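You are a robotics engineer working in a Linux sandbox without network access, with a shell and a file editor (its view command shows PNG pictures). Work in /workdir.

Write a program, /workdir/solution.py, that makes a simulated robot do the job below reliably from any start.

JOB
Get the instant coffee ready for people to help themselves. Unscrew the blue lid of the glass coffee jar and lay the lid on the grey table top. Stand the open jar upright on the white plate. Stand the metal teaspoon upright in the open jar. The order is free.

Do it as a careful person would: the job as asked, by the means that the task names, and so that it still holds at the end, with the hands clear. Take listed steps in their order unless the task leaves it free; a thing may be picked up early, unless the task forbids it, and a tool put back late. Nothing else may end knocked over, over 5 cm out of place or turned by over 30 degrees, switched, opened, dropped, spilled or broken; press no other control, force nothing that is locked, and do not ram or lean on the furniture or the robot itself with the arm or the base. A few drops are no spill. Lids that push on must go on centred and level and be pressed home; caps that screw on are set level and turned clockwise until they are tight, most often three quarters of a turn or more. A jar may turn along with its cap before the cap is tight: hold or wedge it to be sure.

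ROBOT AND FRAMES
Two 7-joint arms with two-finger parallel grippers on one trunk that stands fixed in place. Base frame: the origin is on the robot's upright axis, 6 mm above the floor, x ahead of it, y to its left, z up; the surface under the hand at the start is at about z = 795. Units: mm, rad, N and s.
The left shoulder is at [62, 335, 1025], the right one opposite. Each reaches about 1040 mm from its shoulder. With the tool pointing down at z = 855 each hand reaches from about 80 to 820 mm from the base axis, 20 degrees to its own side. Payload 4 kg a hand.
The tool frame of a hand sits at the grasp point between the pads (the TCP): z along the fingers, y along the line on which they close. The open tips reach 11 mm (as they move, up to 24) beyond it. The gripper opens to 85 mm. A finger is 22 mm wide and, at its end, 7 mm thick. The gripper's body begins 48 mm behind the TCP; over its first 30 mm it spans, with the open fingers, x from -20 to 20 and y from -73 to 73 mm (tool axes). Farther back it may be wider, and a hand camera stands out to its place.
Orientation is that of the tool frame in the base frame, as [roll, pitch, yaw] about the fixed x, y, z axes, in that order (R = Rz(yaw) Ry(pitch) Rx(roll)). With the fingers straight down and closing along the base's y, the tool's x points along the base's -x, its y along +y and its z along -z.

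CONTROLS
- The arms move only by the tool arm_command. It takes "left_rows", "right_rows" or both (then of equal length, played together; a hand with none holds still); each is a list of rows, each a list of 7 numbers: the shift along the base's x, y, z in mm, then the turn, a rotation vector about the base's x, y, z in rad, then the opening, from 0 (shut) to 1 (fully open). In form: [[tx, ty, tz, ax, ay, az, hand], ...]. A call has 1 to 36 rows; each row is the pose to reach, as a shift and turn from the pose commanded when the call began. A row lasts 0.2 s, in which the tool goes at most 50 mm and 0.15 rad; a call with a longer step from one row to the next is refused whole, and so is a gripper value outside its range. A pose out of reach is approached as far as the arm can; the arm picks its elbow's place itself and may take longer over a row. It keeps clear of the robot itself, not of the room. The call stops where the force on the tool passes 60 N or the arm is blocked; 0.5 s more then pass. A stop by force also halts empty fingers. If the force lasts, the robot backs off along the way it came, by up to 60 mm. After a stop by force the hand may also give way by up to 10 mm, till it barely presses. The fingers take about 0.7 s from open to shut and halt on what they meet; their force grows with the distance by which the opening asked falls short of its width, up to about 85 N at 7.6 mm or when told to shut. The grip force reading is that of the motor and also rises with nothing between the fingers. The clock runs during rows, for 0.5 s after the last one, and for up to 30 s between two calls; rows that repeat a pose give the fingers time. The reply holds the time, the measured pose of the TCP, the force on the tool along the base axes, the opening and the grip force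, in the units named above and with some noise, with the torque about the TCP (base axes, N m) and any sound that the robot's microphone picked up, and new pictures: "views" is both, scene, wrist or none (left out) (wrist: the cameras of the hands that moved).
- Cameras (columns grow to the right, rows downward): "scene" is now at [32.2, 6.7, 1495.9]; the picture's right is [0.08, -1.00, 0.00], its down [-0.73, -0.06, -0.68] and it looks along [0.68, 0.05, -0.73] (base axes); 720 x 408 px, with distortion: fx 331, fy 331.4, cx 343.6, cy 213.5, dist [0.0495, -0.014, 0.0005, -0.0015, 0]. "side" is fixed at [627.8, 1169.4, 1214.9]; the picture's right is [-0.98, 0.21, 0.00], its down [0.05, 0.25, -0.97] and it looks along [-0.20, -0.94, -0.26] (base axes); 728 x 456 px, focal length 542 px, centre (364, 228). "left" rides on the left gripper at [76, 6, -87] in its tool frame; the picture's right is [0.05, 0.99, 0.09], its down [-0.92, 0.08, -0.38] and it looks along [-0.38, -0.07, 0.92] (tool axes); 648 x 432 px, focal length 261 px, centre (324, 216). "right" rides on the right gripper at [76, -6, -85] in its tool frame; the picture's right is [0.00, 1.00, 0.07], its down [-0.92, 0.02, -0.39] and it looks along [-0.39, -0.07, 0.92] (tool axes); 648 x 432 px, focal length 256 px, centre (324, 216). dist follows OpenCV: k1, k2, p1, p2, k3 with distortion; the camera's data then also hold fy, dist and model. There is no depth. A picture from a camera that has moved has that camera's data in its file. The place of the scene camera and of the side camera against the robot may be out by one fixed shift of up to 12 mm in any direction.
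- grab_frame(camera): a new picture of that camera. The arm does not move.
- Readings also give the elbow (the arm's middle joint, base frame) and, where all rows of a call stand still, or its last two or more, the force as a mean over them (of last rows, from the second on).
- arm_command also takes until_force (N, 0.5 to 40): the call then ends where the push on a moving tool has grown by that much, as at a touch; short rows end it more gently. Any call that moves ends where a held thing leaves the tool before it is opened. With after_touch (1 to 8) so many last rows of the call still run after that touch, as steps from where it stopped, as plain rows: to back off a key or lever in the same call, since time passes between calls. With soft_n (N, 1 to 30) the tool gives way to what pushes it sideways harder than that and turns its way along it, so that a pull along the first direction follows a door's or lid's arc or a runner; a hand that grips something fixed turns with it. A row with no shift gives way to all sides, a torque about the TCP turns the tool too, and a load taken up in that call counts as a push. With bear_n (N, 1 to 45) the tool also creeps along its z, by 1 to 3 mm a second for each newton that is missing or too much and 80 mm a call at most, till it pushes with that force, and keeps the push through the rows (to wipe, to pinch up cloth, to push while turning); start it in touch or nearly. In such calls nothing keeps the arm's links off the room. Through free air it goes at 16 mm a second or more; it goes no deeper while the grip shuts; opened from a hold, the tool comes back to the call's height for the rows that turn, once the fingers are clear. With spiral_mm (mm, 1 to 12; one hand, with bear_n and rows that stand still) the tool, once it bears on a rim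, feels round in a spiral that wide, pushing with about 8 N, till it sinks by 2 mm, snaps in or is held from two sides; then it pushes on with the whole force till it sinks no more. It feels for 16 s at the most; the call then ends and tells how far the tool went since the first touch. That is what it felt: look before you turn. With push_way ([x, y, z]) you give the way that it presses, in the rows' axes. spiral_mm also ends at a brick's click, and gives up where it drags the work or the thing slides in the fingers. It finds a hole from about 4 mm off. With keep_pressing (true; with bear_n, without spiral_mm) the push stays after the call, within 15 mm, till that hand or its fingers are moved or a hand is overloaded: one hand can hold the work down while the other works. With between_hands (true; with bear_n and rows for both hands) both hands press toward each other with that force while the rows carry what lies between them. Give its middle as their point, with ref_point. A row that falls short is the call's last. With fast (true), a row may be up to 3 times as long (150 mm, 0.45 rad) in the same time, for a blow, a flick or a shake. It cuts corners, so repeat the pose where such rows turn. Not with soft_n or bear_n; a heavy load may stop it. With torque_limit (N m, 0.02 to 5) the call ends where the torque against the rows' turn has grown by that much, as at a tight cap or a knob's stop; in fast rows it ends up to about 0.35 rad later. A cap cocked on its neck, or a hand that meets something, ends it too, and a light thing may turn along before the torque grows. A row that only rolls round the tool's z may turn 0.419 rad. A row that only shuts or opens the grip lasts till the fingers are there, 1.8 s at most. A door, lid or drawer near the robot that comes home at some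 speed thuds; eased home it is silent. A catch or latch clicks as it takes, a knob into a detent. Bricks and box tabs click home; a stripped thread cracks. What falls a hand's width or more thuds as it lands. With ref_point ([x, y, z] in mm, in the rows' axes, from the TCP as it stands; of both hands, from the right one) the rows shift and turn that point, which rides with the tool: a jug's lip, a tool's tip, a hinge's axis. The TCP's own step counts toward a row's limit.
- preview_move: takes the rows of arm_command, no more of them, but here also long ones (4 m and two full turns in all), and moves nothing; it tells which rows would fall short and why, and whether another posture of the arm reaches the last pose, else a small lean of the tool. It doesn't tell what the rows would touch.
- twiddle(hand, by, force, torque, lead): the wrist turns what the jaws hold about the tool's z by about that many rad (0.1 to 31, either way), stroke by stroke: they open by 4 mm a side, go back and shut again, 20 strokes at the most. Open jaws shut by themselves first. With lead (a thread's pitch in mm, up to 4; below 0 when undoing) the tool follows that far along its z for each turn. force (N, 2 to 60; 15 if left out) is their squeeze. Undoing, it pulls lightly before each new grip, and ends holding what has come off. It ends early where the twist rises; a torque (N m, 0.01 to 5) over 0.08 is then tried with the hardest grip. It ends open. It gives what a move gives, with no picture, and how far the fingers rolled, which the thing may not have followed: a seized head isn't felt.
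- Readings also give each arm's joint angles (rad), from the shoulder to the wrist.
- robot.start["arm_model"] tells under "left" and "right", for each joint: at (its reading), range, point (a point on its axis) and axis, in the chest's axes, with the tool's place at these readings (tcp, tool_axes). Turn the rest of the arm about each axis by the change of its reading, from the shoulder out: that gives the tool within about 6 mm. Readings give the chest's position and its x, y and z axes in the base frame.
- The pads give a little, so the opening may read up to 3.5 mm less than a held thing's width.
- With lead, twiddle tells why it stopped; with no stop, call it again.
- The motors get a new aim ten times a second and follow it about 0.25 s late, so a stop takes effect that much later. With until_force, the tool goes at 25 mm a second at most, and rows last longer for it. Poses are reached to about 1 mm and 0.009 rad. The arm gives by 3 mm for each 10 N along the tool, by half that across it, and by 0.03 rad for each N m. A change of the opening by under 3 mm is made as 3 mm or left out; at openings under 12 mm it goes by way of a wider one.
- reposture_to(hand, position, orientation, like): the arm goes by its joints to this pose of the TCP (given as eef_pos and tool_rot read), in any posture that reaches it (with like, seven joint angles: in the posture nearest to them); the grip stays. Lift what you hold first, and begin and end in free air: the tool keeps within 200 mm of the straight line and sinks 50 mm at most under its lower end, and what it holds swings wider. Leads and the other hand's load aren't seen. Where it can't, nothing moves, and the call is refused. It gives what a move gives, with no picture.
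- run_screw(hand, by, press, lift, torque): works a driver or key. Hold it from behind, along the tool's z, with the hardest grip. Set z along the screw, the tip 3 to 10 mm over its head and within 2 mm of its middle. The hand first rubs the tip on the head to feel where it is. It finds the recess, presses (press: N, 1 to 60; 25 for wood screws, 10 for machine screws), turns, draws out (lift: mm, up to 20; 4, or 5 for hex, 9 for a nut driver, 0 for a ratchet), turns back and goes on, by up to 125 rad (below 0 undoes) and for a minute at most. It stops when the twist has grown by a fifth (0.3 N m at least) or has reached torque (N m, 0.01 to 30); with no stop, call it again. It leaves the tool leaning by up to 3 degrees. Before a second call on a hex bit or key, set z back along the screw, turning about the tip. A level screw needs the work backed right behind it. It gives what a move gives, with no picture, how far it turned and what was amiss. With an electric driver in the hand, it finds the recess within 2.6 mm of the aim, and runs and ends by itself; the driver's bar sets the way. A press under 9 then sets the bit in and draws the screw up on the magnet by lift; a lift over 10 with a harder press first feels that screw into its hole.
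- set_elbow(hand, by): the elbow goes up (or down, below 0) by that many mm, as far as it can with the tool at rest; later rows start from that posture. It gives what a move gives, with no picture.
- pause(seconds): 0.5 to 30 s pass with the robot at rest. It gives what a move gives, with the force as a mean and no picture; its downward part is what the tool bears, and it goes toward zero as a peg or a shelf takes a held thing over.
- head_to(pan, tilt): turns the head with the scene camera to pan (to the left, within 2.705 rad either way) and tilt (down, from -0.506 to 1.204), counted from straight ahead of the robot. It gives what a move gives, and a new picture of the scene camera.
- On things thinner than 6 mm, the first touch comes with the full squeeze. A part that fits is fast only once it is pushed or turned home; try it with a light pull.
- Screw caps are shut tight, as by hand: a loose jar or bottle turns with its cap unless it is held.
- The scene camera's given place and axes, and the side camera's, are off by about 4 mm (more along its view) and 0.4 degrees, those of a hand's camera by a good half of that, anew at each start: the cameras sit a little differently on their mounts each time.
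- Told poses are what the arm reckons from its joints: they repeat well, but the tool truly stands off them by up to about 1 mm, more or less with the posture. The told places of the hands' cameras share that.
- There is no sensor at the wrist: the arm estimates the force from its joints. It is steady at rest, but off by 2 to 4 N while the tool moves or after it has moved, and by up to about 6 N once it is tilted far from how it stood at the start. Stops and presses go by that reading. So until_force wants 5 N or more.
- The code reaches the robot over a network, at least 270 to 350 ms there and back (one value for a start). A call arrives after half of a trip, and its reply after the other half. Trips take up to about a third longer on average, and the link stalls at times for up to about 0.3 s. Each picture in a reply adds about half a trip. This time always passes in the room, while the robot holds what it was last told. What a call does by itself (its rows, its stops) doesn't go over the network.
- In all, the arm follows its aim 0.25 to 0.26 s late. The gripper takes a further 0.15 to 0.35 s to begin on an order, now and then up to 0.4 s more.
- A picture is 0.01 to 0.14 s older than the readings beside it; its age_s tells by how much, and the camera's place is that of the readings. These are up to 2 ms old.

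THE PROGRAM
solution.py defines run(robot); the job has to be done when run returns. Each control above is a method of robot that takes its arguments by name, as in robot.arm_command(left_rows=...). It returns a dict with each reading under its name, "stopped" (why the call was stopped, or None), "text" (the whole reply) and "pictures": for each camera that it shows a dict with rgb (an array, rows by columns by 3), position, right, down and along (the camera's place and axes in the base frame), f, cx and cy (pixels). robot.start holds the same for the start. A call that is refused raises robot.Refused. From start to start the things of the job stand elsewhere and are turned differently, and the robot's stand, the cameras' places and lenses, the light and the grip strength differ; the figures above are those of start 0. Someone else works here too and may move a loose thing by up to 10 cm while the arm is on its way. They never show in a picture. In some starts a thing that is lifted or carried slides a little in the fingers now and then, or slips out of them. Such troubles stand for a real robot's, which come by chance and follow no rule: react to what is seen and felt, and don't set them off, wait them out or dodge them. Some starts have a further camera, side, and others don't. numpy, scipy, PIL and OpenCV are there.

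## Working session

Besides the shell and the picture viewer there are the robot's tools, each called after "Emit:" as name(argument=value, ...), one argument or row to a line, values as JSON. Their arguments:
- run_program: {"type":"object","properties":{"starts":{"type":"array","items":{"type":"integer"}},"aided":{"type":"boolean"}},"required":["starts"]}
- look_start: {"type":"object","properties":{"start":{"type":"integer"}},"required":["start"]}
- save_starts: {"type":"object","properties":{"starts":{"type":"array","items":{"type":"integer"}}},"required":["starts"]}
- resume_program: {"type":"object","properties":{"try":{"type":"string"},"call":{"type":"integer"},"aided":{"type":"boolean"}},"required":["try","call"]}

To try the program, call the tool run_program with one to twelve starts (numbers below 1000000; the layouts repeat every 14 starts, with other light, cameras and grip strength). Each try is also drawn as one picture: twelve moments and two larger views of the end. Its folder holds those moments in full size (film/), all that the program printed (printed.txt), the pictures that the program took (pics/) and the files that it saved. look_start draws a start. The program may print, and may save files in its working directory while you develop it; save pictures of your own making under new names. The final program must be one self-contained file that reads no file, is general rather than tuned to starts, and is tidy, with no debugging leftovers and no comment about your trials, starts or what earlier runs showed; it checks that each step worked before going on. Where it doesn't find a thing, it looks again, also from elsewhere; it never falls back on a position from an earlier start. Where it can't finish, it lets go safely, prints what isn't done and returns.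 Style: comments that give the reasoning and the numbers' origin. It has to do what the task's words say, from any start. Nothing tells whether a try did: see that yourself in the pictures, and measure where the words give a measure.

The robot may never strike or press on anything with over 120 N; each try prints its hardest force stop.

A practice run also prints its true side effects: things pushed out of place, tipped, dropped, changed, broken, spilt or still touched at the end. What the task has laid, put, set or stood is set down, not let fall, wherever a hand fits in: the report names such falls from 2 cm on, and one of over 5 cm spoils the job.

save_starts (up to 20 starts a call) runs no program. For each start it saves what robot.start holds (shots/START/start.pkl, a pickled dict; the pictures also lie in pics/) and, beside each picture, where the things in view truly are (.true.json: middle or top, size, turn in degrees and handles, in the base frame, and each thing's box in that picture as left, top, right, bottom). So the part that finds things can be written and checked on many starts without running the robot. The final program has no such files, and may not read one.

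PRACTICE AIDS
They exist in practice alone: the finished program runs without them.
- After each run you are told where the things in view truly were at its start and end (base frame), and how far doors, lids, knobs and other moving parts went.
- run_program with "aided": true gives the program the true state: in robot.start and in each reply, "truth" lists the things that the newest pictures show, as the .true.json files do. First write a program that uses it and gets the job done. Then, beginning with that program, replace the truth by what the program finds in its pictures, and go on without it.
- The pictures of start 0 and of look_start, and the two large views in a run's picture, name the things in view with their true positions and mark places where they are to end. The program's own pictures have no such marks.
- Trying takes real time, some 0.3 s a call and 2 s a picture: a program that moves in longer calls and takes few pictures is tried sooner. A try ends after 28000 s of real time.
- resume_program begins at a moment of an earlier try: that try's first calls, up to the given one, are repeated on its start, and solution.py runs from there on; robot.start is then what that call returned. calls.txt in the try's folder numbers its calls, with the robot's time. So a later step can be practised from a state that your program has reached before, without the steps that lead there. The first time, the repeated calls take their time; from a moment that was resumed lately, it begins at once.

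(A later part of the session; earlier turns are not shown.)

View /workdir/pics/m0.png

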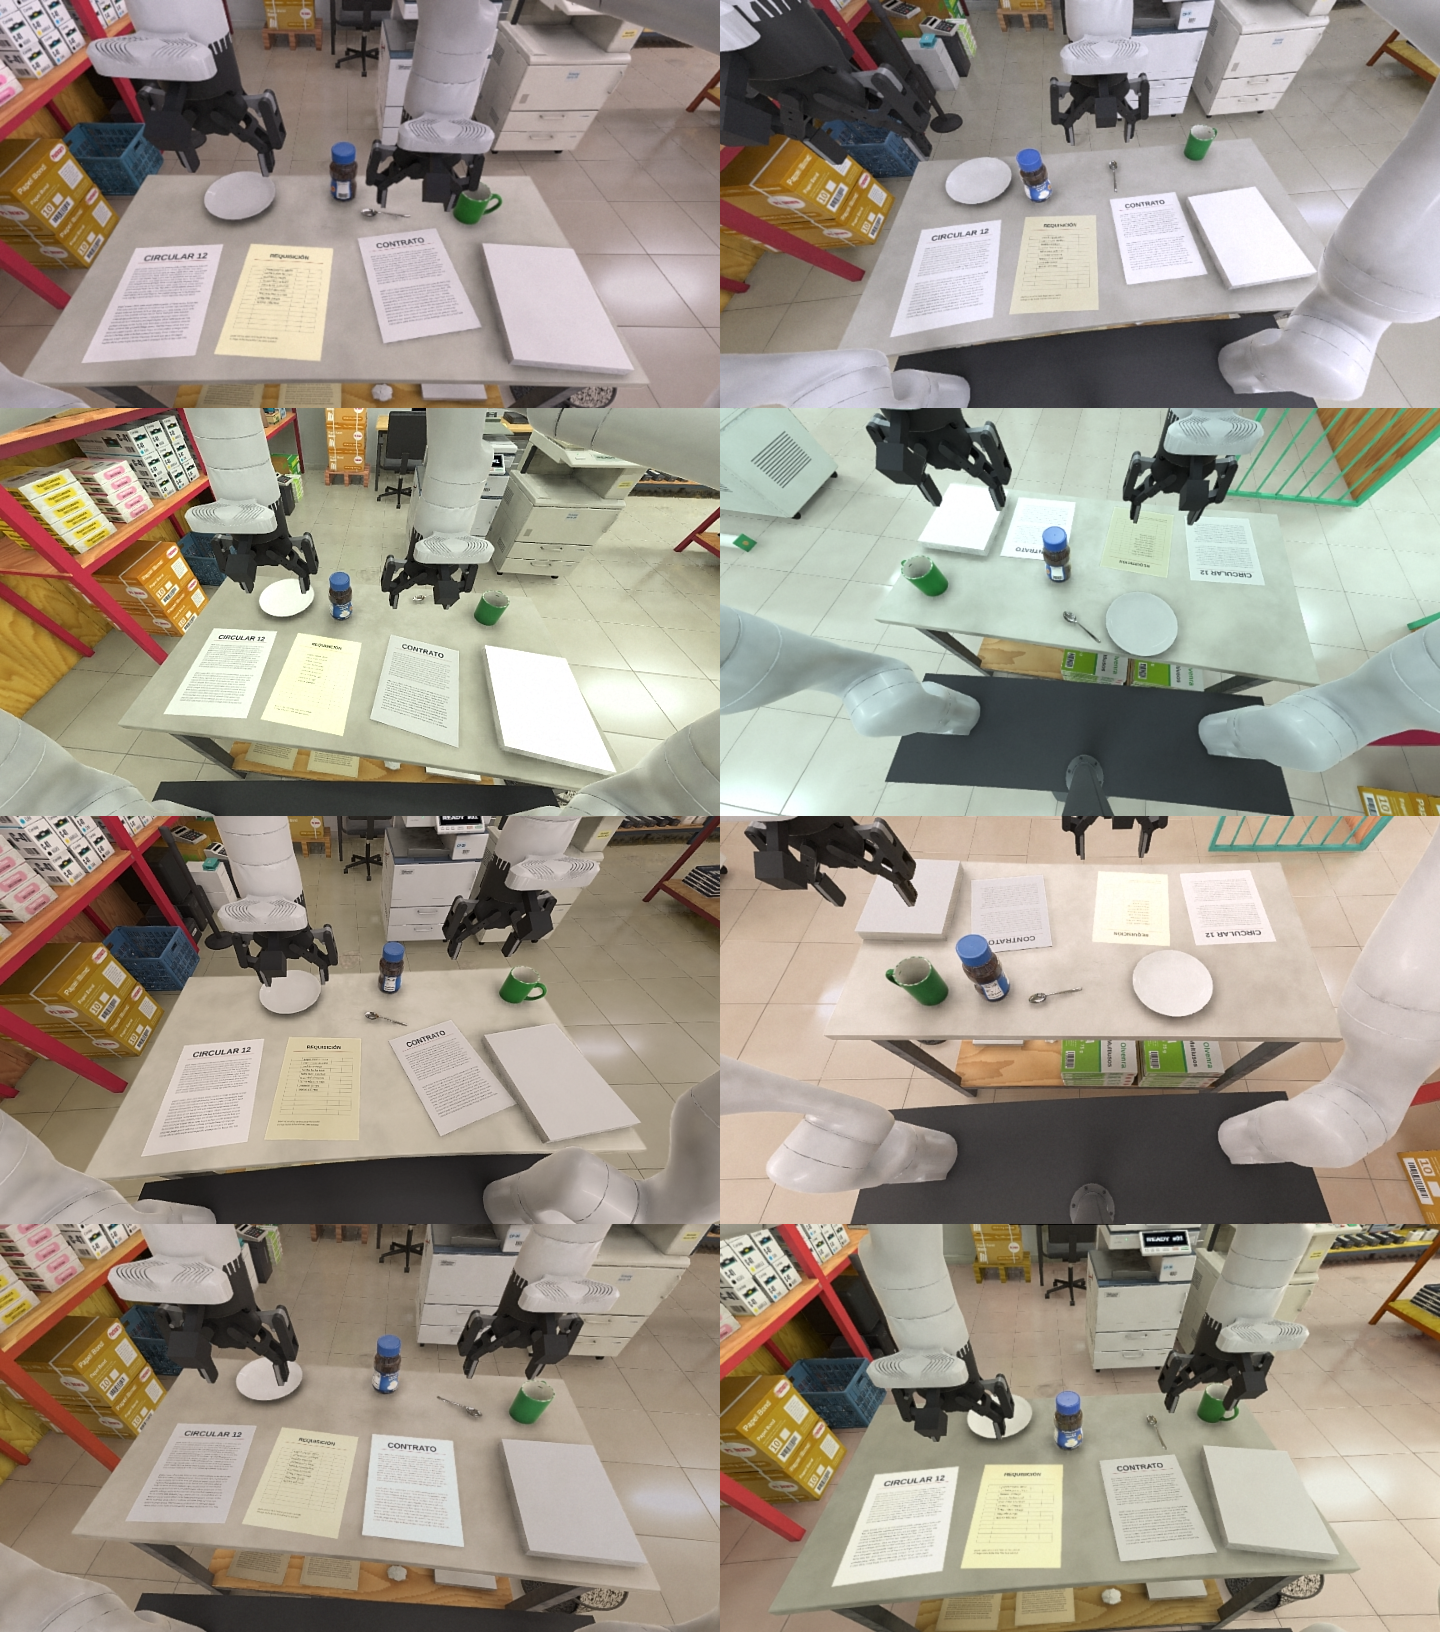

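View /workdir/pics/m1.png

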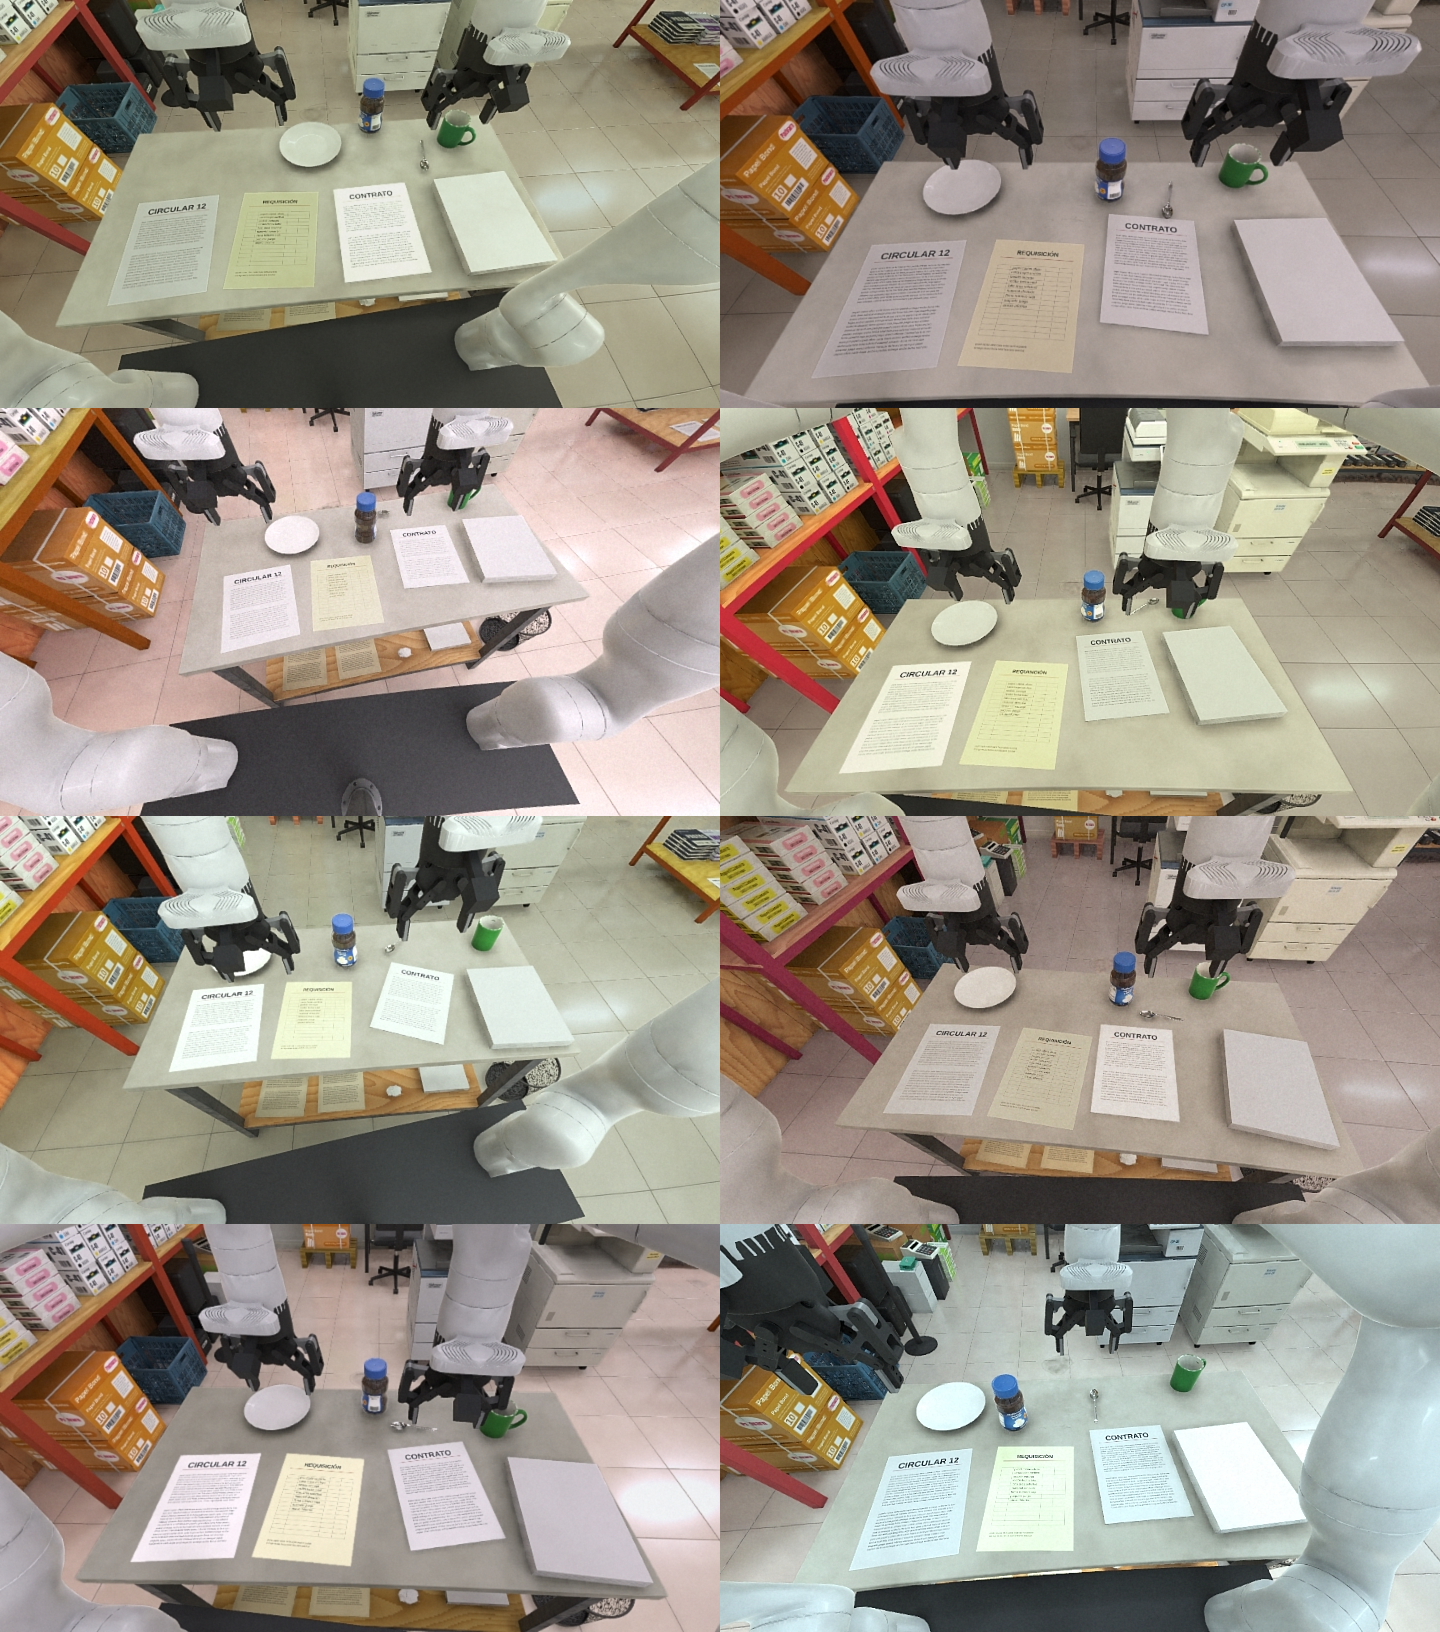

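```bash
cd /workdir; python3 -c "
from PIL import Image
import json
W=Image.new('RGB',(1500,900))
k=0
for s in range(14):
    t={x['name']:x for x in json.load(open(f'shots/{s}/pics/000_side.true.json'))['things']}
    if 'coffee jar' not in t or 'box' not in t['coffee jar']: continue
    b=t['coffee jar']['box']; print(s,b, json.load(open(f'shots/{s}/pics/000_side.json'))['position'])
    cx,cy=(b[0]+b[2])/2,(b[1]+b[3])/2-8
    im=Image.open(f'shots/{s}/pics/000_side.png').crop((cx-37,cy-56,cx+38,cy+56)).resize((300,450),Image.LANCZOS)
    if k<10: W.paste(im,(300*(k%5),450*(k//5)))
    k+=1
W.save('pics/jar.png')
"
```

```text
0 [175, 224, 220, 295] [627.8, 1169.4, 1214.9]
1 [279, 208, 317, 272] [-45.8, -1040.9, 1359.2]
2 [268, 220, 308, 288] [-31.5, -1023.6, 1299.2]
3 [310, 217, 348, 283] [696.7, 1116.9, 1306.4]
4 [117, 250, 168, 333] [934.4, 951.4, 1234.7]
5 [501, 206, 542, 269] [1589.5, -244.5, 1446.7]
6 [412, 199, 447, 257] [742.7, -1080.6, 1292.6]
7 [289, 241, 331, 312] [-31.4, -916.7, 1425.9]
8 [98, 233, 150, 309] [1027.5, 914.2, 1357.4]
9 [347, 270, 393, 349] [1567.3, 70.1, 1308.3]
10 [223, 221, 266, 288] [773.8, 937.8, 1413.4]
11 [276, 269, 323, 348] [1477.2, 558.8, 1312.9]
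12 [347, 180, 376, 231] [-3.5, 826.7, 1329.3]
13 [407, 192, 441, 247] [600.1, -1080.1, 1376.5]
```

View /workdir/pics/jar.png

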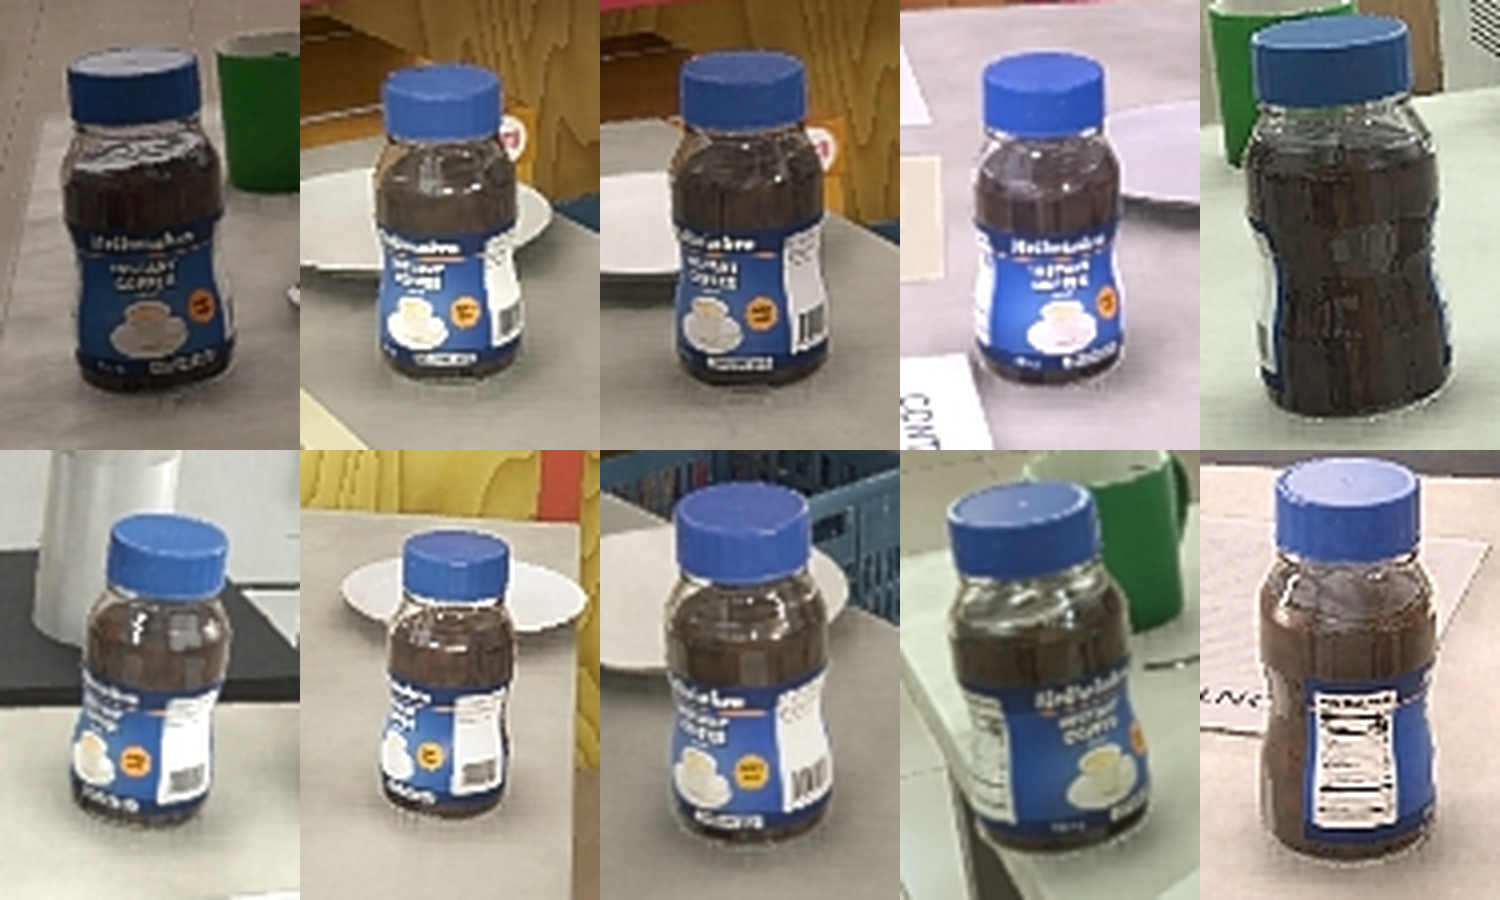

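```bash
mkdir -p /workdir/dev && cd /workdir/dev && cat > lib0.py <<'E'
import numpy as np, cv2, pickle
from scipy.spatial.transform import Rotation as Rot
UP=np.array([0,0,1.])
def unit(v):
    v=np.asarray(v,float); return v/np.linalg.norm(v)
def frame(z,x):
    z=unit(z); x=np.asarray(x,float); x=unit(x-z*(x@z)); return np.column_stack([x,np.cross(z,x),z])
def rv(v): return Rot.from_rotvec(v).as_matrix()
def head(a): return np.array([np.cos(a),np.sin(a),0])
class Kin:
    def __init__(s,start,hand):
        m=start['arm_model'][hand]; C=np.array(start['chest axes']).T; c=np.array(start['chest position'])
        s.at=np.array(m['at']); s.rng=np.array(m['range'])
        s.pt=np.array(m['point'])@C.T+c; s.ax=np.array(m['axis'])@C.T; s.ax/=np.linalg.norm(s.ax,axis=1)[:,None]
        s.tcp=C@np.array(m['tcp'])+c; s.R=C@np.array(m['tool_axes']).T
    def fk(s,q):
        R=np.eye(3); t=np.zeros(3); P=[];A=[]
        Rs=Rot.from_rotvec(s.ax*(np.asarray(q)-s.at)[:,None]).as_matrix()
        for i in range(7):
            P.append(R@s.pt[i]+t); A.append(R@s.ax[i])
            t=t+R@(s.pt[i]-Rs[i]@s.pt[i]); R=R@Rs[i]
        return R@s.tcp+t,R@s.R,np.array(P),np.array(A)
    def ik(s,p,R,q,n=60):
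        q=np.array(q,float)
        for _ in range(n):
            p0,R0,P,A=s.fk(q)
            e=np.r_[(p-p0)/300,Rot.from_matrix(R@R0.T).as_rotvec()]
            if np.linalg.norm(e)<2e-3: return q,True
            J=np.vstack([np.cross(A,p0-P).T/300,A.T])
            d=J.T@np.linalg.solve(J@J.T+0.003*np.eye(6),e)
            d*=min(1,0.4/np.abs(d).max())
            q=np.clip(q+d,s.rng[:,0]+.02,s.rng[:,1]-.02)
        return q,False
class Bot:
    def __init__(s,robot):
        s.r=robot; s.last=robot.start; s.grip={h:min(1,robot.start[h+'_grip_width']/85) if robot.start[h+'_grasp_force']<10 else 0. for h in('left','right')}
        s.n=0
    def pose(s,h): return np.array(s.last[h+'_eef_pos']),Rot.from_euler('xyz',s.last[h+'_tool_rot']).as_matrix()
    def call(s,name,**k):
        s.last=getattr(s.r,name)(**k); return s.last
    def rep(s,h,tag=''):
        l=s.last; print(tag,h,'t',l['time_s'],l[h+'_eef_pos'],l[h+'_tool_rot'],'F',l[h+'_ft_force'],'M',l[h+'_moment'],'w',l[h+'_grip_width'],l[h+'_grasp_force'],'q',l[h+'_joint angles'],'stop',l['stopped'])
    def move(s,h,p=None,R=None,g=None,step=40,astep=.13,hold=0,**k):
        p0,R0=s.pose(h); p=p0 if p is None else np.asarray(p,float); R=R0 if R is None else R
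        if g is not None: s.grip[h]=g
        while True:
            p0,R0=s.pose(h)
            d=p-p0; w=Rot.from_matrix(R@R0.T).as_rotvec()
            n=int(max(1,np.ceil(np.linalg.norm(d)/step),np.ceil(np.linalg.norm(w)/astep)))
            rows=[[*(d*i/n),*(w*i/n),s.grip[h]] for i in range(1,n+1)]
            rows+=[rows[-1]]*hold
            s.call('arm_command',**{h+'_rows':[[float(x) for x in r] for r in rows[:36]]},**k)
            if n<=36 or s.last['stopped']: break
        s.rep(h,'move err %.1f'%np.linalg.norm(s.pose(h)[0]-p))
        return s.last
    def jaw(s,h,g,n=2):
        s.grip[h]=g; s.call('arm_command',**{h+'_rows':[[0,0,0,0,0,0,g]]*n}); s.rep(h,'jaw')
    def repost(s,h,p,R,like=None):
        k={} if like is None else {'like':[float(x) for x in like]}
        s.call('reposture_to',hand=h,position=[float(x) for x in p],orientation=[float(x) for x in Rot.from_matrix(R).as_euler('xyz')],**k); s.rep(h,'repost')
    def shot(s,c):
        r=s.r.grab_frame(camera=c); s.n+=1
        pickle.dump(r,open(f'shot{s.n:02d}_{c}.pkl','wb'))
        for t in r.get('truth',[]) or []:
            if t['name'] in('coffee jar','lid','teaspoon','side plate'): print('   truth',{k:v for k,v in t.items() if k not in('box',)})
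        return r
def truth(r): return {t['name']:t for t in r['truth']}
E
cat > e1.py <<'E'
def run(robot):
    b=Bot(robot); print(type(robot.start['truth']), robot.start['truth'])
    T=truth(robot.start); J=np.array(T['coffee jar']['centre']); z0=T['sorting table top']['top'][2]; J[2]=z0
    S=np.array(T['teaspoon']['centre'])
    DOWN=frame(-UP,[-1,0,0])
    r=b.move('right',[S[0],S[1]-30,z0+150],DOWN); print(r['text']); print(r.keys())
    r=b.shot('right'); print(r['text'],r.keys())
    b.move('right',[S[0],S[1]-30,z0+60],DOWN); b.shot('right')
    b.move('right',[S[0],S[1]-30,z0+250],DOWN)
    b.move('right',[450,-350,z0+300],DOWN)
    d=head(-0.5); R=frame(d,UP)
    kin=Kin(robot.start,'left'); 
    p=J-200*d+UP*200
    p0,R0=b.pose('left')
    r=robot.preview_move(left_rows=[[*map(float,p-p0),*map(float,Rot.from_matrix(R@R0.T).as_rotvec()),1]]); print(r)
    q,ok=kin.ik(p,R,[0.3,0.6,0,2.0,0,-1.0,0]); print(q,ok)
    b.repost('left',p,R,q); print(b.last['text'])
    b.move('left',J-200*d+UP*90,R); b.shot('left'); b.shot('side')
    b.move('left',J-100*d+UP*65,R); b.shot('left'); b.shot('side'); b.shot('scene')
    b.move('left',J+UP*65,R,step=15); b.shot('left'); b.shot('side')
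    for z in (65,55,75,85,95,105,120,130):
        b.move('left',J+UP*z,R,step=10); b.jaw('left',0); b.jaw('left',1)
    b.move('left',J+UP*65,R,step=10); b.jaw('left',0); b.shot('side')
    b.call('pause',seconds=1); print(b.last['text'])
    b.move('left',J+UP*85,R,step=10); b.call('pause',seconds=1); print(b.last['text']); b.shot('side')
E
cat lib0.py e1.py > ../solution.py
```

```text
(no output)
```

Emit:
run_program(
  starts=[0],
  aided=true,
)

```text
start 0: the program crashed; ended at 10 s after 8 calls; force stops 0; side effects: none; picture: runs/002_start0/film.png
truly, at the start (base frame, mm): coffee jar middle [738.0, 64.0, 876.0], turned -178.0 degrees; sorting table top top [524.0, 60.0, 795.0], turned -85.0 degrees; side plate middle [694.0, 361.0, 804.0], turned 163.0 degrees; teaspoon middle [661.0, -61.0, 802.0], turned 92.0 degrees; original contract middle [461.0, -126.0, 796.0], turned -76.0 degrees; requisition form middle [394.0, 180.0, 795.0], its own corners [[253.0, 287.0, 795.0], [255.0, 71.0, 795.0], [534.0, 74.0, 795.0], [532.0, 290.0, 795.0]], 100% lying open; lid middle [738.0, 64.0, 948.0], turned -178.0 degrees
truly, at the end (base frame, mm): coffee jar middle [738.0, 64.0, 876.0], turned -178.0 degrees; sorting table top top [524.0, 60.0, 795.0], turned -85.0 degrees; side plate middle [694.0, 361.0, 804.0], turned 163.0 degrees; teaspoon middle [661.0, -61.0, 802.0], turned 92.0 degrees; blank paper block middle [422.0, -409.0, 809.0], turned -89.0 degrees; mug middle [681.0, -306.0, 842.0], turned -92.0 degrees; original contract middle [461.0, -126.0, 796.0], turned -76.0 degrees; requisition form middle [394.0, 180.0, 795.0], its own corners [[253.0, 287.0, 795.0], [255.0, 71.0, 795.0], [534.0, 74.0, 795.0],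 [532.0, 290.0, 795.0]], 100% lying open
1160.0, 560.0], 'yaw': -85.0}, {'name': 'side plate', 'centre': [694.0, 361.0, 804.0], 'size': [200.0, 197.0, 20.0], 'yaw': 163.0, 'tilt': 0, 'foot_top_z': [794.0, 814.0]}, {'name': 'teaspoon', 'centre': [661.0, -61.0, 802.0], 'size': [140.0, 29.0, 14.0], 'yaw': 92.0, 'tilt': 0, 'foot_top_z': [794.0, 809.0], 'handles': [[662.0, -81.0, 801.0]]}, {'name': 'blank paper block', 'centre': [422.0, -409.0, 809.0], 'size': [216.0, 279.0, 30.0], 'yaw': -89.0, 'tilt': 0, 'foot_top_z': [794.0, 824.0]}, {'name': 'mug', 'centre': [681.0, -306.0, 842.0], 'size': [116.0, 78.0, 95.0], 'yaw': -92.0, 'tilt': 0, 'foot_top_z': [794.0, 889.0], 'handles': [[679.0, -360.0, 850.0]]}, {'name': 'original contract', 'centre': [461.0, -126.0, 796.0], 'size': [216.0, 279.0, 4.0], 'yaw': -76.0, 'tilt': 0, 'foot_top_z': [794.0, 798.0]}, {'name': 'requisition form', 'centre': [394.0, 180.0, 795.0], 'corners': [[532.0, 290.0, 795.0], [253.0, 287.0, 795.0], [255.0, 71.0, 795.0], [534.0, 74.0, 795.0]], 'top_z': 796.0, 'own_corners': [[253.0, 287.0, 795.0], [255.0, 71.0, 795.0], [534.0, 74.0, 795.0], [532.0, 290.0, 795.0]], 'lies_open': 1.0}], 'pictures': {}}
[ 0.1032943   0.86770159  0.01967736  2.51073     0.42637399 -1.84021723
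  0.10378606] False
Traceback (most recent call last):
  File "solution.py", line 84, in run
    b.repost('left',p,R,q); print(b.last['text'])
    ~~~~~~~~^^^^^^^^^^^^^^
  File "solution.py", line 60, in repost
    s.call('reposture_to',hand=h,position=[float(x) for x in p],orientation=[float(x) for x in Rot.from_matrix(R).as_euler('xyz')],**k); s.rep(h,'repost')
    ~~~~~~^^^^^^^^^^^^^^^^^^^^^^^^^^^^^^^^^^^^^^^^^^^^^^^^^^^^^^^^^^^^^^^^^^^^^^^^^^^^^^^^^^^^^^^^^^^^^^^^^^^^^^^^^^^^^^^^^^^^^^^^^^^^^
  File "solution.py", line 40, in call
    s.last=getattr(s.r,name)(**k); return s.last
           ~~~~~~~~~~~~~~~~~^^^^^
Refused: it found no way there; nothing moved
```

```bash
cd /workdir/runs/002_start0; ls -R . | head -50; cat calls.txt; cut -c1-700 printed.txt
```

```text
.:
calls.txt
film
film.png
pics
printed.txt
shot01_right.pkl
shot02_right.pkl
solution.py

./film:
00_0s.png
01_0s.png
02_0s.png
03_7s.png
04_7s.png
05_7s.png
06_7s.png
07_7s.png
08_7s.png
09_10s.png
10_10s.png
11_10s.png

./pics:
000_left.json
000_left.png
000_right.json
000_right.png
000_scene.json
000_scene.png
000_side.json
000_side.png
002_right.json
002_right.png
004_right.json
004_right.png
1 2.5 s arm_command
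2 2.8 s grab_frame
3 4.5 s arm_command
4 4.8 s grab_frame
5 6.8 s arm_command
6 9.7 s arm_command
7 10.0 s preview_move
<class 'list'> [{'name': 'coffee jar', 'centre': [738.0, 64.0, 876.0], 'size': [80.0, 80.0, 163.0], 'yaw': -178.0, 'tilt': 0, 'foot_top_z': [794.0, 957.0]}, {'name': 'sorting table top', 'top': [524.0, 60.0, 795.0], 'size': [1160.0, 560.0], 'yaw': -85.0}, {'name': 'side plate', 'centre': [694.0, 361.0, 804.0], 'size': [200.0, 197.0, 20.0], 'yaw': 163.0, 'tilt': 0, 'foot_top_z': [794.0, 814.0]}, {'name': 'teaspoon', 'centre': [661.0, -61.0, 802.0], 'size': [140.0, 29.0, 14.0], 'yaw': 92.0, 'tilt': 0, 'foot_top_z': [794.0, 809.0], 'handles': [[662.0, -81.0, 801.0]]}, {'name': 'original contract', 'centre': [461.0, -126.0, 796.0], 'size': [216.0, 279.0, 4.0], 'yaw': -76.0, 'tilt': 0, 'foot_top_
move err 1.2 right t 2.5 [662.0, -91.4, 945.6] [3.14, -0.003, -3.139] F [-0.5, 0.2, 0.4] M [-0.03, -0.02, 0.0] w 85.1 0.1 q [0.387, 0.92, 0.044, 0.73, -0.037, 1.496, 2.784] stop None
time_s: 2.5
left_eef_pos: [333.8, 173.1, 1227.7]
left_tool_rot: [3.141, 0.0, -3.141]
left_ft_force: [0.3, 0.1, 0.0]
left_moment: [0.0, 0.01, 0.02]
left_grip_width: 85.1
left_grasp_force: 0.0
left_joint angles: [0.449, 0.038, -0.073, 1.236, 0.003, 1.868, 2.621]
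left_elbow: [76.0, 327.8, 1445.1]
right_eef_pos: [662.0, -91.4, 945.6]
right_tool_rot: [3.14, -0.003, -3.139]
right_ft_force: [-0.5, 0.2, 0.4]
right_moment: [-0.03, -0.02, 0.0]
right_grip_width: 85.1
right_grasp_force: 0.1
right_joint angles: [0.387, 0.92, 0.044, 0.73, -0.037, 1.496, 2.784]
right_elbow: [372.3, -208.0, 1280.1]
right joints allow a turn about the tool's z of: [6.109, -0.349]
chest position: [-0.1, -0.0, 1024.8]
chest axes: [[1.0, 0.0, 0.0001], [0.0, 1.0, 0.0], [-0.0001, 0.0, 1.0]]
head pan, tilt: [0.077, 0.826]
dict_keys(['stopped', 'text', 'time_s', 'left_eef_pos', 'left_tool_rot', 'left_ft_force', 'left_moment', 'left_grip_width', 'left_grasp_force', 'left_joint angles', 'left_elbow', 'right_eef_pos', 'right_tool_rot', 'right_ft_force', 'right_moment', 'right_grip_width', 'right_grasp_force', 'right_joint angles', 'right_elbow', "right joints allow a turn about the tool's z of", 'chest position', 'chest axes', 'head pan, tilt', 'truth', 'pictures'])
   truth {'name': 'coffee jar', 'centre': [738.0, 64.0, 876.0], 'size': [80.0, 80.0, 163.0], 'yaw': -178.0, 'tilt': 0, 'foot_top_z': [794.0, 957.0]}
   truth {'name': 'side plate', 'centre': [694.0, 361.0, 804.0], 'size': [200.0, 197.0, 20.0], 'yaw': 163.0, 'tilt': 0, 'foot_top_z': [794.0, 814.0]}
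   truth {'name': 'teaspoon', 'centre': [661.0, -61.0, 802.0], 'size': [140.0, 29.0, 14.0], 'yaw': 92.0, 'tilt': 0, 'foot_top_z': [794.0, 809.0], 'handles': [[662.0, -81.0, 801.0]]}
   truth {'name': 'lid', 'centre': [738.0, 64.0, 948.0], 'size': [66.0, 65.0, 26.0], 'yaw': -178.0, 'tilt': 0, 'foot_top_z': [935.0, 961.0]}
taken dict_keys(['stopped', 'text', 'taken', 'truth', 'pictures'])
move err 1.0 right t 4.5 [660.5, -90.6, 854.2] [-3.14, 0.002, 3.141] F [0.0, 0.6, 0.1] M [-0.09, -0.01, -0.09] w 85.1 0.0 q [0.401, 0.97, 0.058, 0.92, -0.049, 1.251, 2.789] stop None
   truth {'name': 'coffee jar', 'centre': [738.0, 64.0, 876.0], 'size': [80.0, 80.0, 163.0], 'yaw': -178.0, 'tilt': 0, 'foot_top_z': [794.0, 957.0]}
   truth {'name': 'side plate', 'centre': [694.0, 361.0, 804.0], 'size': [200.0, 197.0, 20.0], 'yaw': 163.0, 'tilt': 0, 'foot_top_z': [794.0, 814.0]}
   truth {'name': 'teaspoon', 'centre': [661.0, -61.0, 802.0], 'size': [140.0, 29.0, 14.0], 'yaw': 92.0, 'tilt': 0, 'foot_top_z': [794.0, 809.0], 'handles': [[662.0, -81.0, 801.0]]}
   truth {'name': 'lid', 'centre': [738.0, 64.0, 948.0], 'size': [66.0, 65.0, 26.0], 'yaw': -178.0, 'tilt': 0, 'foot_top_z': [935.0, 961.0]}
move err 0.8 right t 6.8 [660.2, -90.9, 1045.2] [3.142, 0.004, 3.141] F [0.0, -0.4, -1.2] M [0.04, 0.02, 0.01] w 85.1 0.0 q [0.382, 0.951, 0.033, 0.344, -0.026, 1.845, 2.772] stop None
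move err 0.9 right t 9.7 [450.4, -350.7, 1095.3] [3.14, 0.002, -3.14] F [-0.6, -0.3, -0.2] M [0.01, 0.13, 0.0] w 85.1 0.0 q [-0.511, 0.232, -0.586, 1.475, 0.127, 1.471, 3.067] stop None
{'stopped': None, 'text': 'every row is in reach', 'every row is in reach': '', 'truth': [{'name': 'coffee jar', 'centre': [738.0, 64.0, 876.0], 'size': [80.0, 80.0, 163.0], 'yaw': -178.0, 'tilt': 0, 'foot_top_z': [794.0, 957.0]}, {'name': 'sorting table top', 'top': [524.0, 60.0, 795.0], 'size': [1160.0, 560.0], 'yaw': -85.0}, {'name': 'side plate', 'centre': [694.0, 361.0, 804.0], 'size': [200.0, 197.0, 20.0], 'yaw': 163.0, 'tilt': 0, 'foot_top_z': [794.0, 814.0]}, {'name': 'teaspoon', 'centre': [661.0, -61.0, 802.0], 'size': [140.0, 29.0, 14.0], 'yaw': 92.0, 'tilt': 0, 'foot_top_z': [794.0, 809.0], 'handles': [[662.0, -81.0, 801.0]]}, {'name': 'blank paper block', 'centre': [422.0, -409.0
[ 0.1032943   0.86770159  0.01967736  2.51073     0.42637399 -1.84021723
  0.10378606] False
Traceback (most recent call last):
  File "solution.py", line 84, in run
    b.repost('left',p,R,q); print(b.last['text'])
    ~~~~~~~~^^^^^^^^^^^^^^
  File "solution.py", line 60, in repost
    s.call('reposture_to',hand=h,position=[float(x) for x in p],orientation=[float(x) for x in Rot.from_matrix(R).as_euler('xyz')],**k); s.rep(h,'repost')
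    ~~~~~~^^^^^^^^^^^^^^^^^^^^^^^^^^^^^^^^^^^^^^^^^^^^^^^^^^^^^^^^^^^^^^^^^^^^^^^^^^^^^^^^^^^^^^^^^^^^^^^^^^^^^^^^^^^^^^^^^^^^^^^^^^^^^
  File "solution.py", line 40, in call
    s.last=getattr(s.r,name)(**k); return s.last
           ~~~~~~~~~~~~~~~~~^^^^^
Refused: it found no way there; nothing moved
```

```bash
cd /workdir; cat > mont.py <<'E'
import sys
from PIL import Image, ImageDraw
# mont.py out cols scale files...
out,cols,sc=sys.argv[1],int(sys.argv[2]),float(sys.argv[3]); fs=sys.argv[4:]
ims=[Image.open(f).convert('RGB') for f in fs]
w=int(max(i.width for i in ims)*sc); h=int(max(i.height for i in ims)*sc)
W=Image.new('RGB',(w*cols,h*((len(ims)+cols-1)//cols)))
for k,(i,f) in enumerate(zip(ims,fs)):
    i=i.resize((int(i.width*sc),int(i.height*sc)),Image.LANCZOS); ImageDraw.Draw(i).text((3,3),'/'.join(f.split('/')[-3:]),fill=(255,255,0),stroke_width=1,stroke_fill=(0,0,0))
    W.paste(i,(w*(k%cols),h*(k//cols)))
W.save(out)
E
python3 mont.py pics/a.png 1 2 runs/002_start0/pics/00[24]_right.png
```

```text
(no output)
```

View /workdir/pics/a.png

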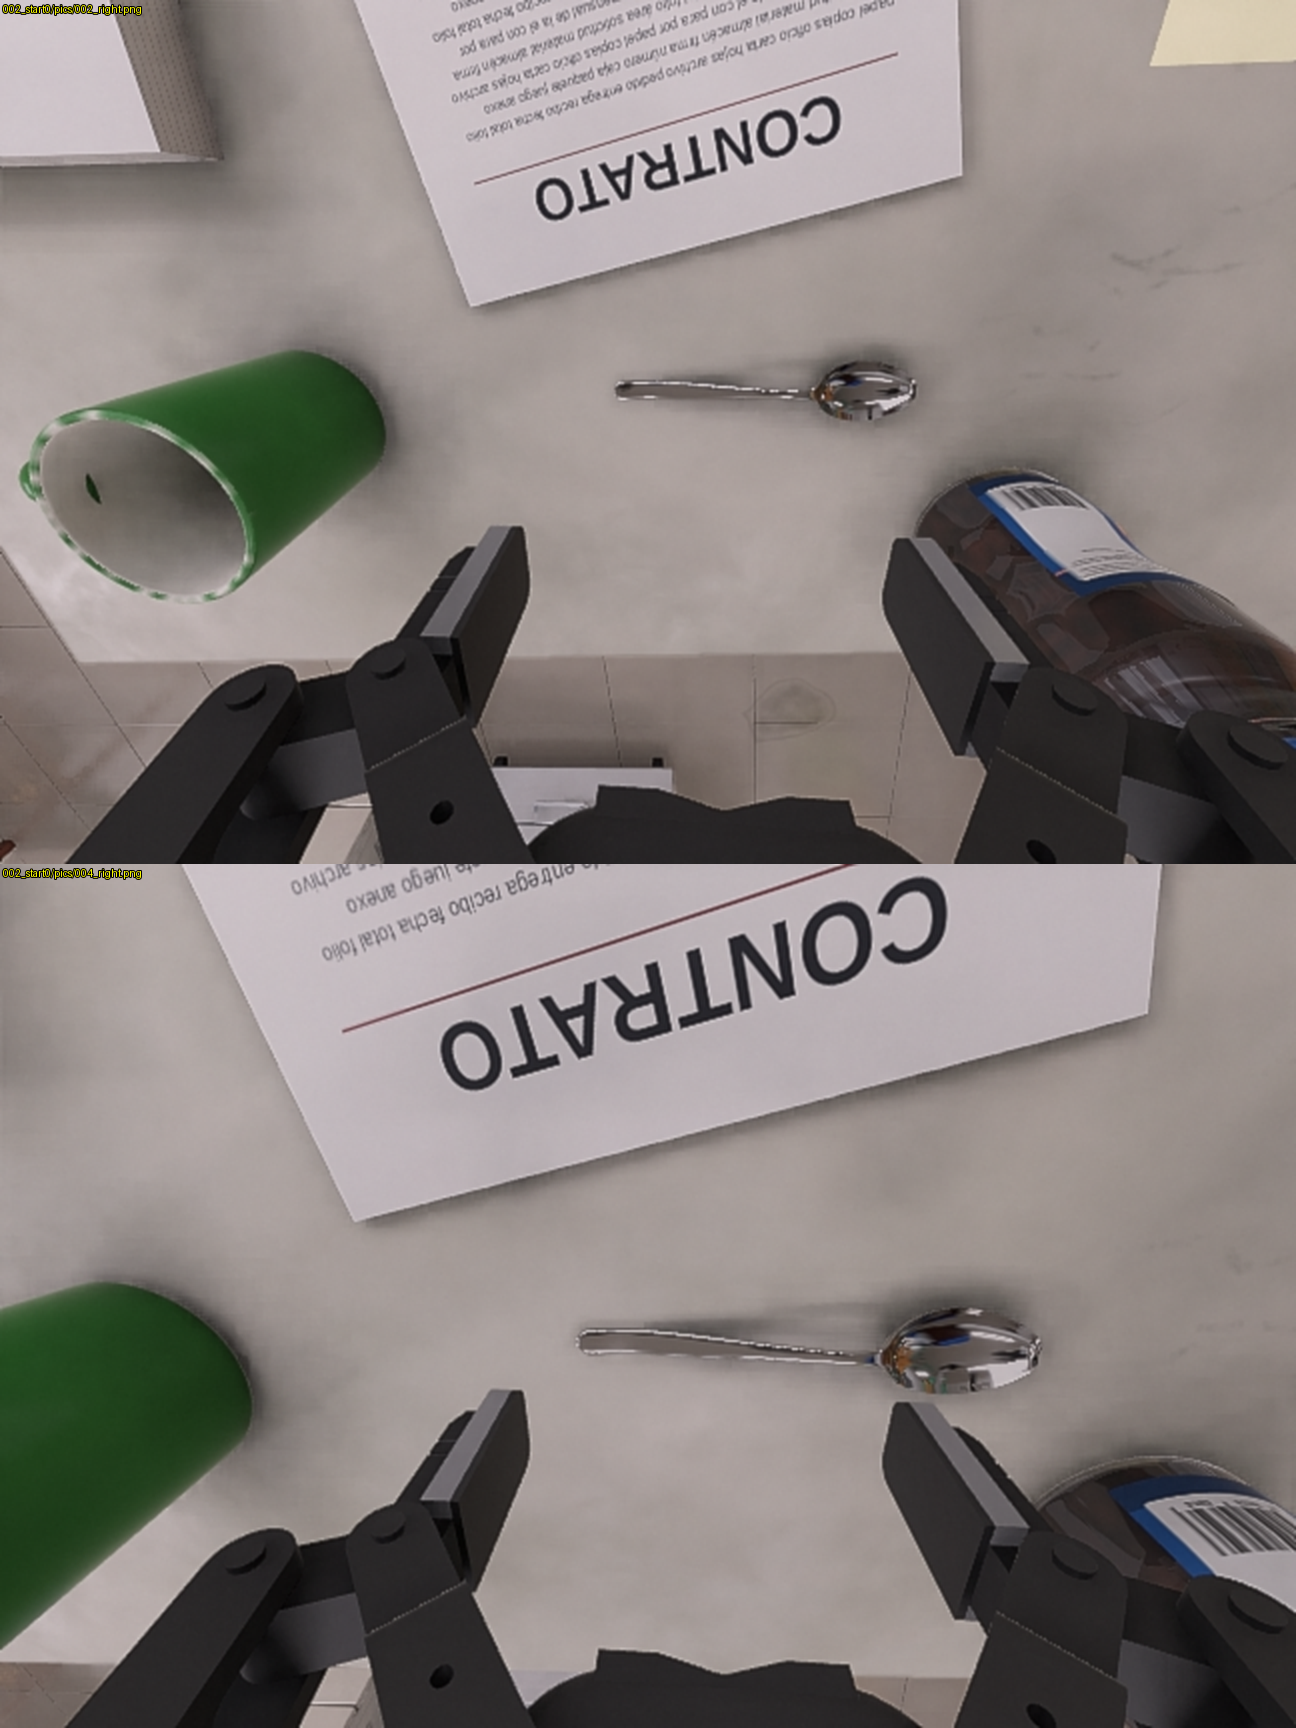

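```bash
cd /workdir/dev && cat >> lib0.py <<'E'
import warnings; warnings.filterwarnings('ignore')
def wrap(a): return (a+np.pi)%(2*np.pi)-np.pi
def postures(kin,p,R,psis=np.radians(np.arange(-60,61,15))):
    p0,R0,P,A=kin.fk(np.zeros(7))
    sg=np.sign([A[i,2 if i%2==0 else 1] for i in range(7)])
    S=np.array([P[0,0],P[0,1],P[1,2]]); L1=P[3,2]-P[1,2]; L2=P[5,2]-P[3,2]; L3=p0[2]-P[5,2]
    W=p-L3*R[:,2]; d=np.linalg.norm(W-S); u=(W-S)/d
    c=(d*d-L1*L1-L2*L2)/(2*L1*L2)
    if abs(c)>=1: return []
    a4=np.arccos(c); a=(d*d+L1*L1-L2*L2)/(2*d); h=np.sqrt(L1*L1-a*a)
    v=unit(UP-u*u[2]); w=np.cross(v,u); out=[]
    for psi in psis:
        E=a*u+h*(np.cos(psi)*v+np.sin(psi)*w)
        for s in (1,-1):
            a1=np.arctan2(s*E[1],s*E[0]); a2=s*np.arccos(E[2]/L1)
            f=Rot.from_euler('ZY',[a1,a2]).inv().apply(W-S-E); a3=np.arctan2(f[1],f[0])
            a5,a6,a7=(Rot.from_euler('ZY',[a3,a4]).inv()*Rot.from_euler('ZY',[a1,a2]).inv()*Rot.from_matrix(R@R0.T)).as_euler('ZYZ')
            for t in (0,1):
                q=wrap(np.array([a1,a2,a3,a4,a5+t*np.pi,a6*(1-2*t),a7+t*np.pi]))*sg
                m=np.minimum(q-kin.rng[:,0],kin.rng[:,1]-q).min()
                if m>0: out.append((abs(psi)+.3*(abs(q[0])+abs(q[2])+abs(q[4]))+max(0,.4-m)*5,q))
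    return [q for _,q in sorted(out,key=lambda x:x[0])]
E
cat > t1.py <<'E'
from lib0 import *
np.set_printoptions(precision=3,suppress=True)
d=pickle.load(open('../shots/0/start.pkl','rb'))
for h in('left','right'):
    k=Kin(d,h); print(k.fk(np.zeros(7)))
    R=frame(head(-1 if h=='left' else 1)-.17*UP,UP)
    q=postures(k,np.array([738,64,860.]),R)[0]; print(q,k.fk(q)[:2],R)
E
python3 t1.py
cat > e1.py <<'E'
def run(robot):
    b=Bot(robot)
    T=truth(robot.start); J=np.array(T['coffee jar']['centre']); z0=T['sorting table top']['top'][2]; J[2]=z0
    kl=Kin(robot.start,'left'); kr=Kin(robot.start,'right')
    DOWN=frame(-UP,[1,0,0]); p=np.array([450,-330,z0+330])
    b.repost('right',p,DOWN,postures(kr,p,DOWN)[0])
    d=head(-1.0); R=frame(d-.176*UP,UP)
    p=J-150*d+UP*200
    b.repost('left',p,R,postures(kl,p,R)[0]); print(b.last['text'])
    b.move('left',J-150*d+UP*90,R); b.shot('left'); b.shot('side')
    b.move('left',J-80*d+UP*65,R); b.shot('left'); b.shot('side'); b.shot('scene')
    b.move('left',J+UP*65,R,step=15); b.shot('left'); b.shot('side')
    for z in (65,55,75,85,95,105,120,130):
        b.move('left',J+UP*z,R,step=10); b.jaw('left',0); b.jaw('left',1)
    b.move('left',J+UP*65,R,step=10); b.jaw('left',0); b.shot('side')
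    b.call('pause',seconds=1); print(b.last['text'])
    b.move('left',J+UP*85,R,step=10); b.call('pause',seconds=1); print(b.last['text']); b.shot('side')
    J2=np.array([610,30,z0])
    b.move('left',J2+UP*85,R,step=20)
    b.move('left',J2+UP*60,R,step=3,until_force=6); print(b.last['text']); b.shot('side')
E
cat lib0.py e1.py > ../solution.py
```

```text
(array([  59.887,  328.675, 2069.416]), array([[-1.,  0., -0.],
       [-0., -1., -0.],
       [-0., -0.,  1.]]), array([[  59.934,  330.012,  896.4  ],
       [  59.925,  335.335, 1024.8  ],
       [  59.917,  341.785, 1235.156],
       [  59.912,  335.344, 1445.594],
       [  59.885,  328.98 , 1654.021],
       [  59.905,  328.801, 1759.916],
       [  59.872,  328.635, 1927.416]]), array([[ 0.,  0., -1.],
       [-0.,  1.,  0.],
       [-0., -0.,  1.],
       [-0.,  1.,  0.],
       [-0., -0.,  1.],
       [-0.,  1.,  0.],
       [-0., -0.,  1.]]))
[ 0.018  1.146  0.     1.569  1.088 -1.182 -0.381] (array([737.891,  63.154, 859.864]), array([[ 0.091, -0.841,  0.533],
       [-0.141, -0.541, -0.829],
       [ 0.986,  0.   , -0.168]])) [[ 0.091 -0.841  0.533]
 [-0.141 -0.54  -0.83 ]
 [ 0.986 -0.    -0.168]]
(array([  59.99 , -328.635, 2069.347]), array([[-1.,  0.,  0.],
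       [-0., -1., -0.],
       [ 0., -0.,  1.]]), array([[  60.066, -329.988,  896.4  ],
       [  60.08 , -335.314, 1024.8  ],
       [  60.051, -341.717, 1235.202],
       [  60.072, -335.406, 1445.504],
       [  60.004, -329.049, 1653.97 ],
       [  60.082, -328.811, 1759.847],
       [  60.032, -328.658, 1927.247]]), array([[ 0.,  0.,  1.],
       [-0.,  1.,  0.],
       [-0.,  0., -1.],
       [-0.,  1.,  0.],
       [-0.,  0., -1.],
       [-0.,  1., -0.],
       [-0.,  0., -1.]]))
[ 0.261  1.165 -0.     1.499  0.861 -1.066 -0.362] (array([737.359,  65.235, 860.014]), array([[ 0.09 ,  0.842,  0.533],
       [ 0.141, -0.54 ,  0.83 ],
       [ 0.986,  0.   , -0.168]])) [[ 0.091  0.841  0.533]
 [ 0.141 -0.54   0.83 ]
 [ 0.986  0.    -0.168]]
```

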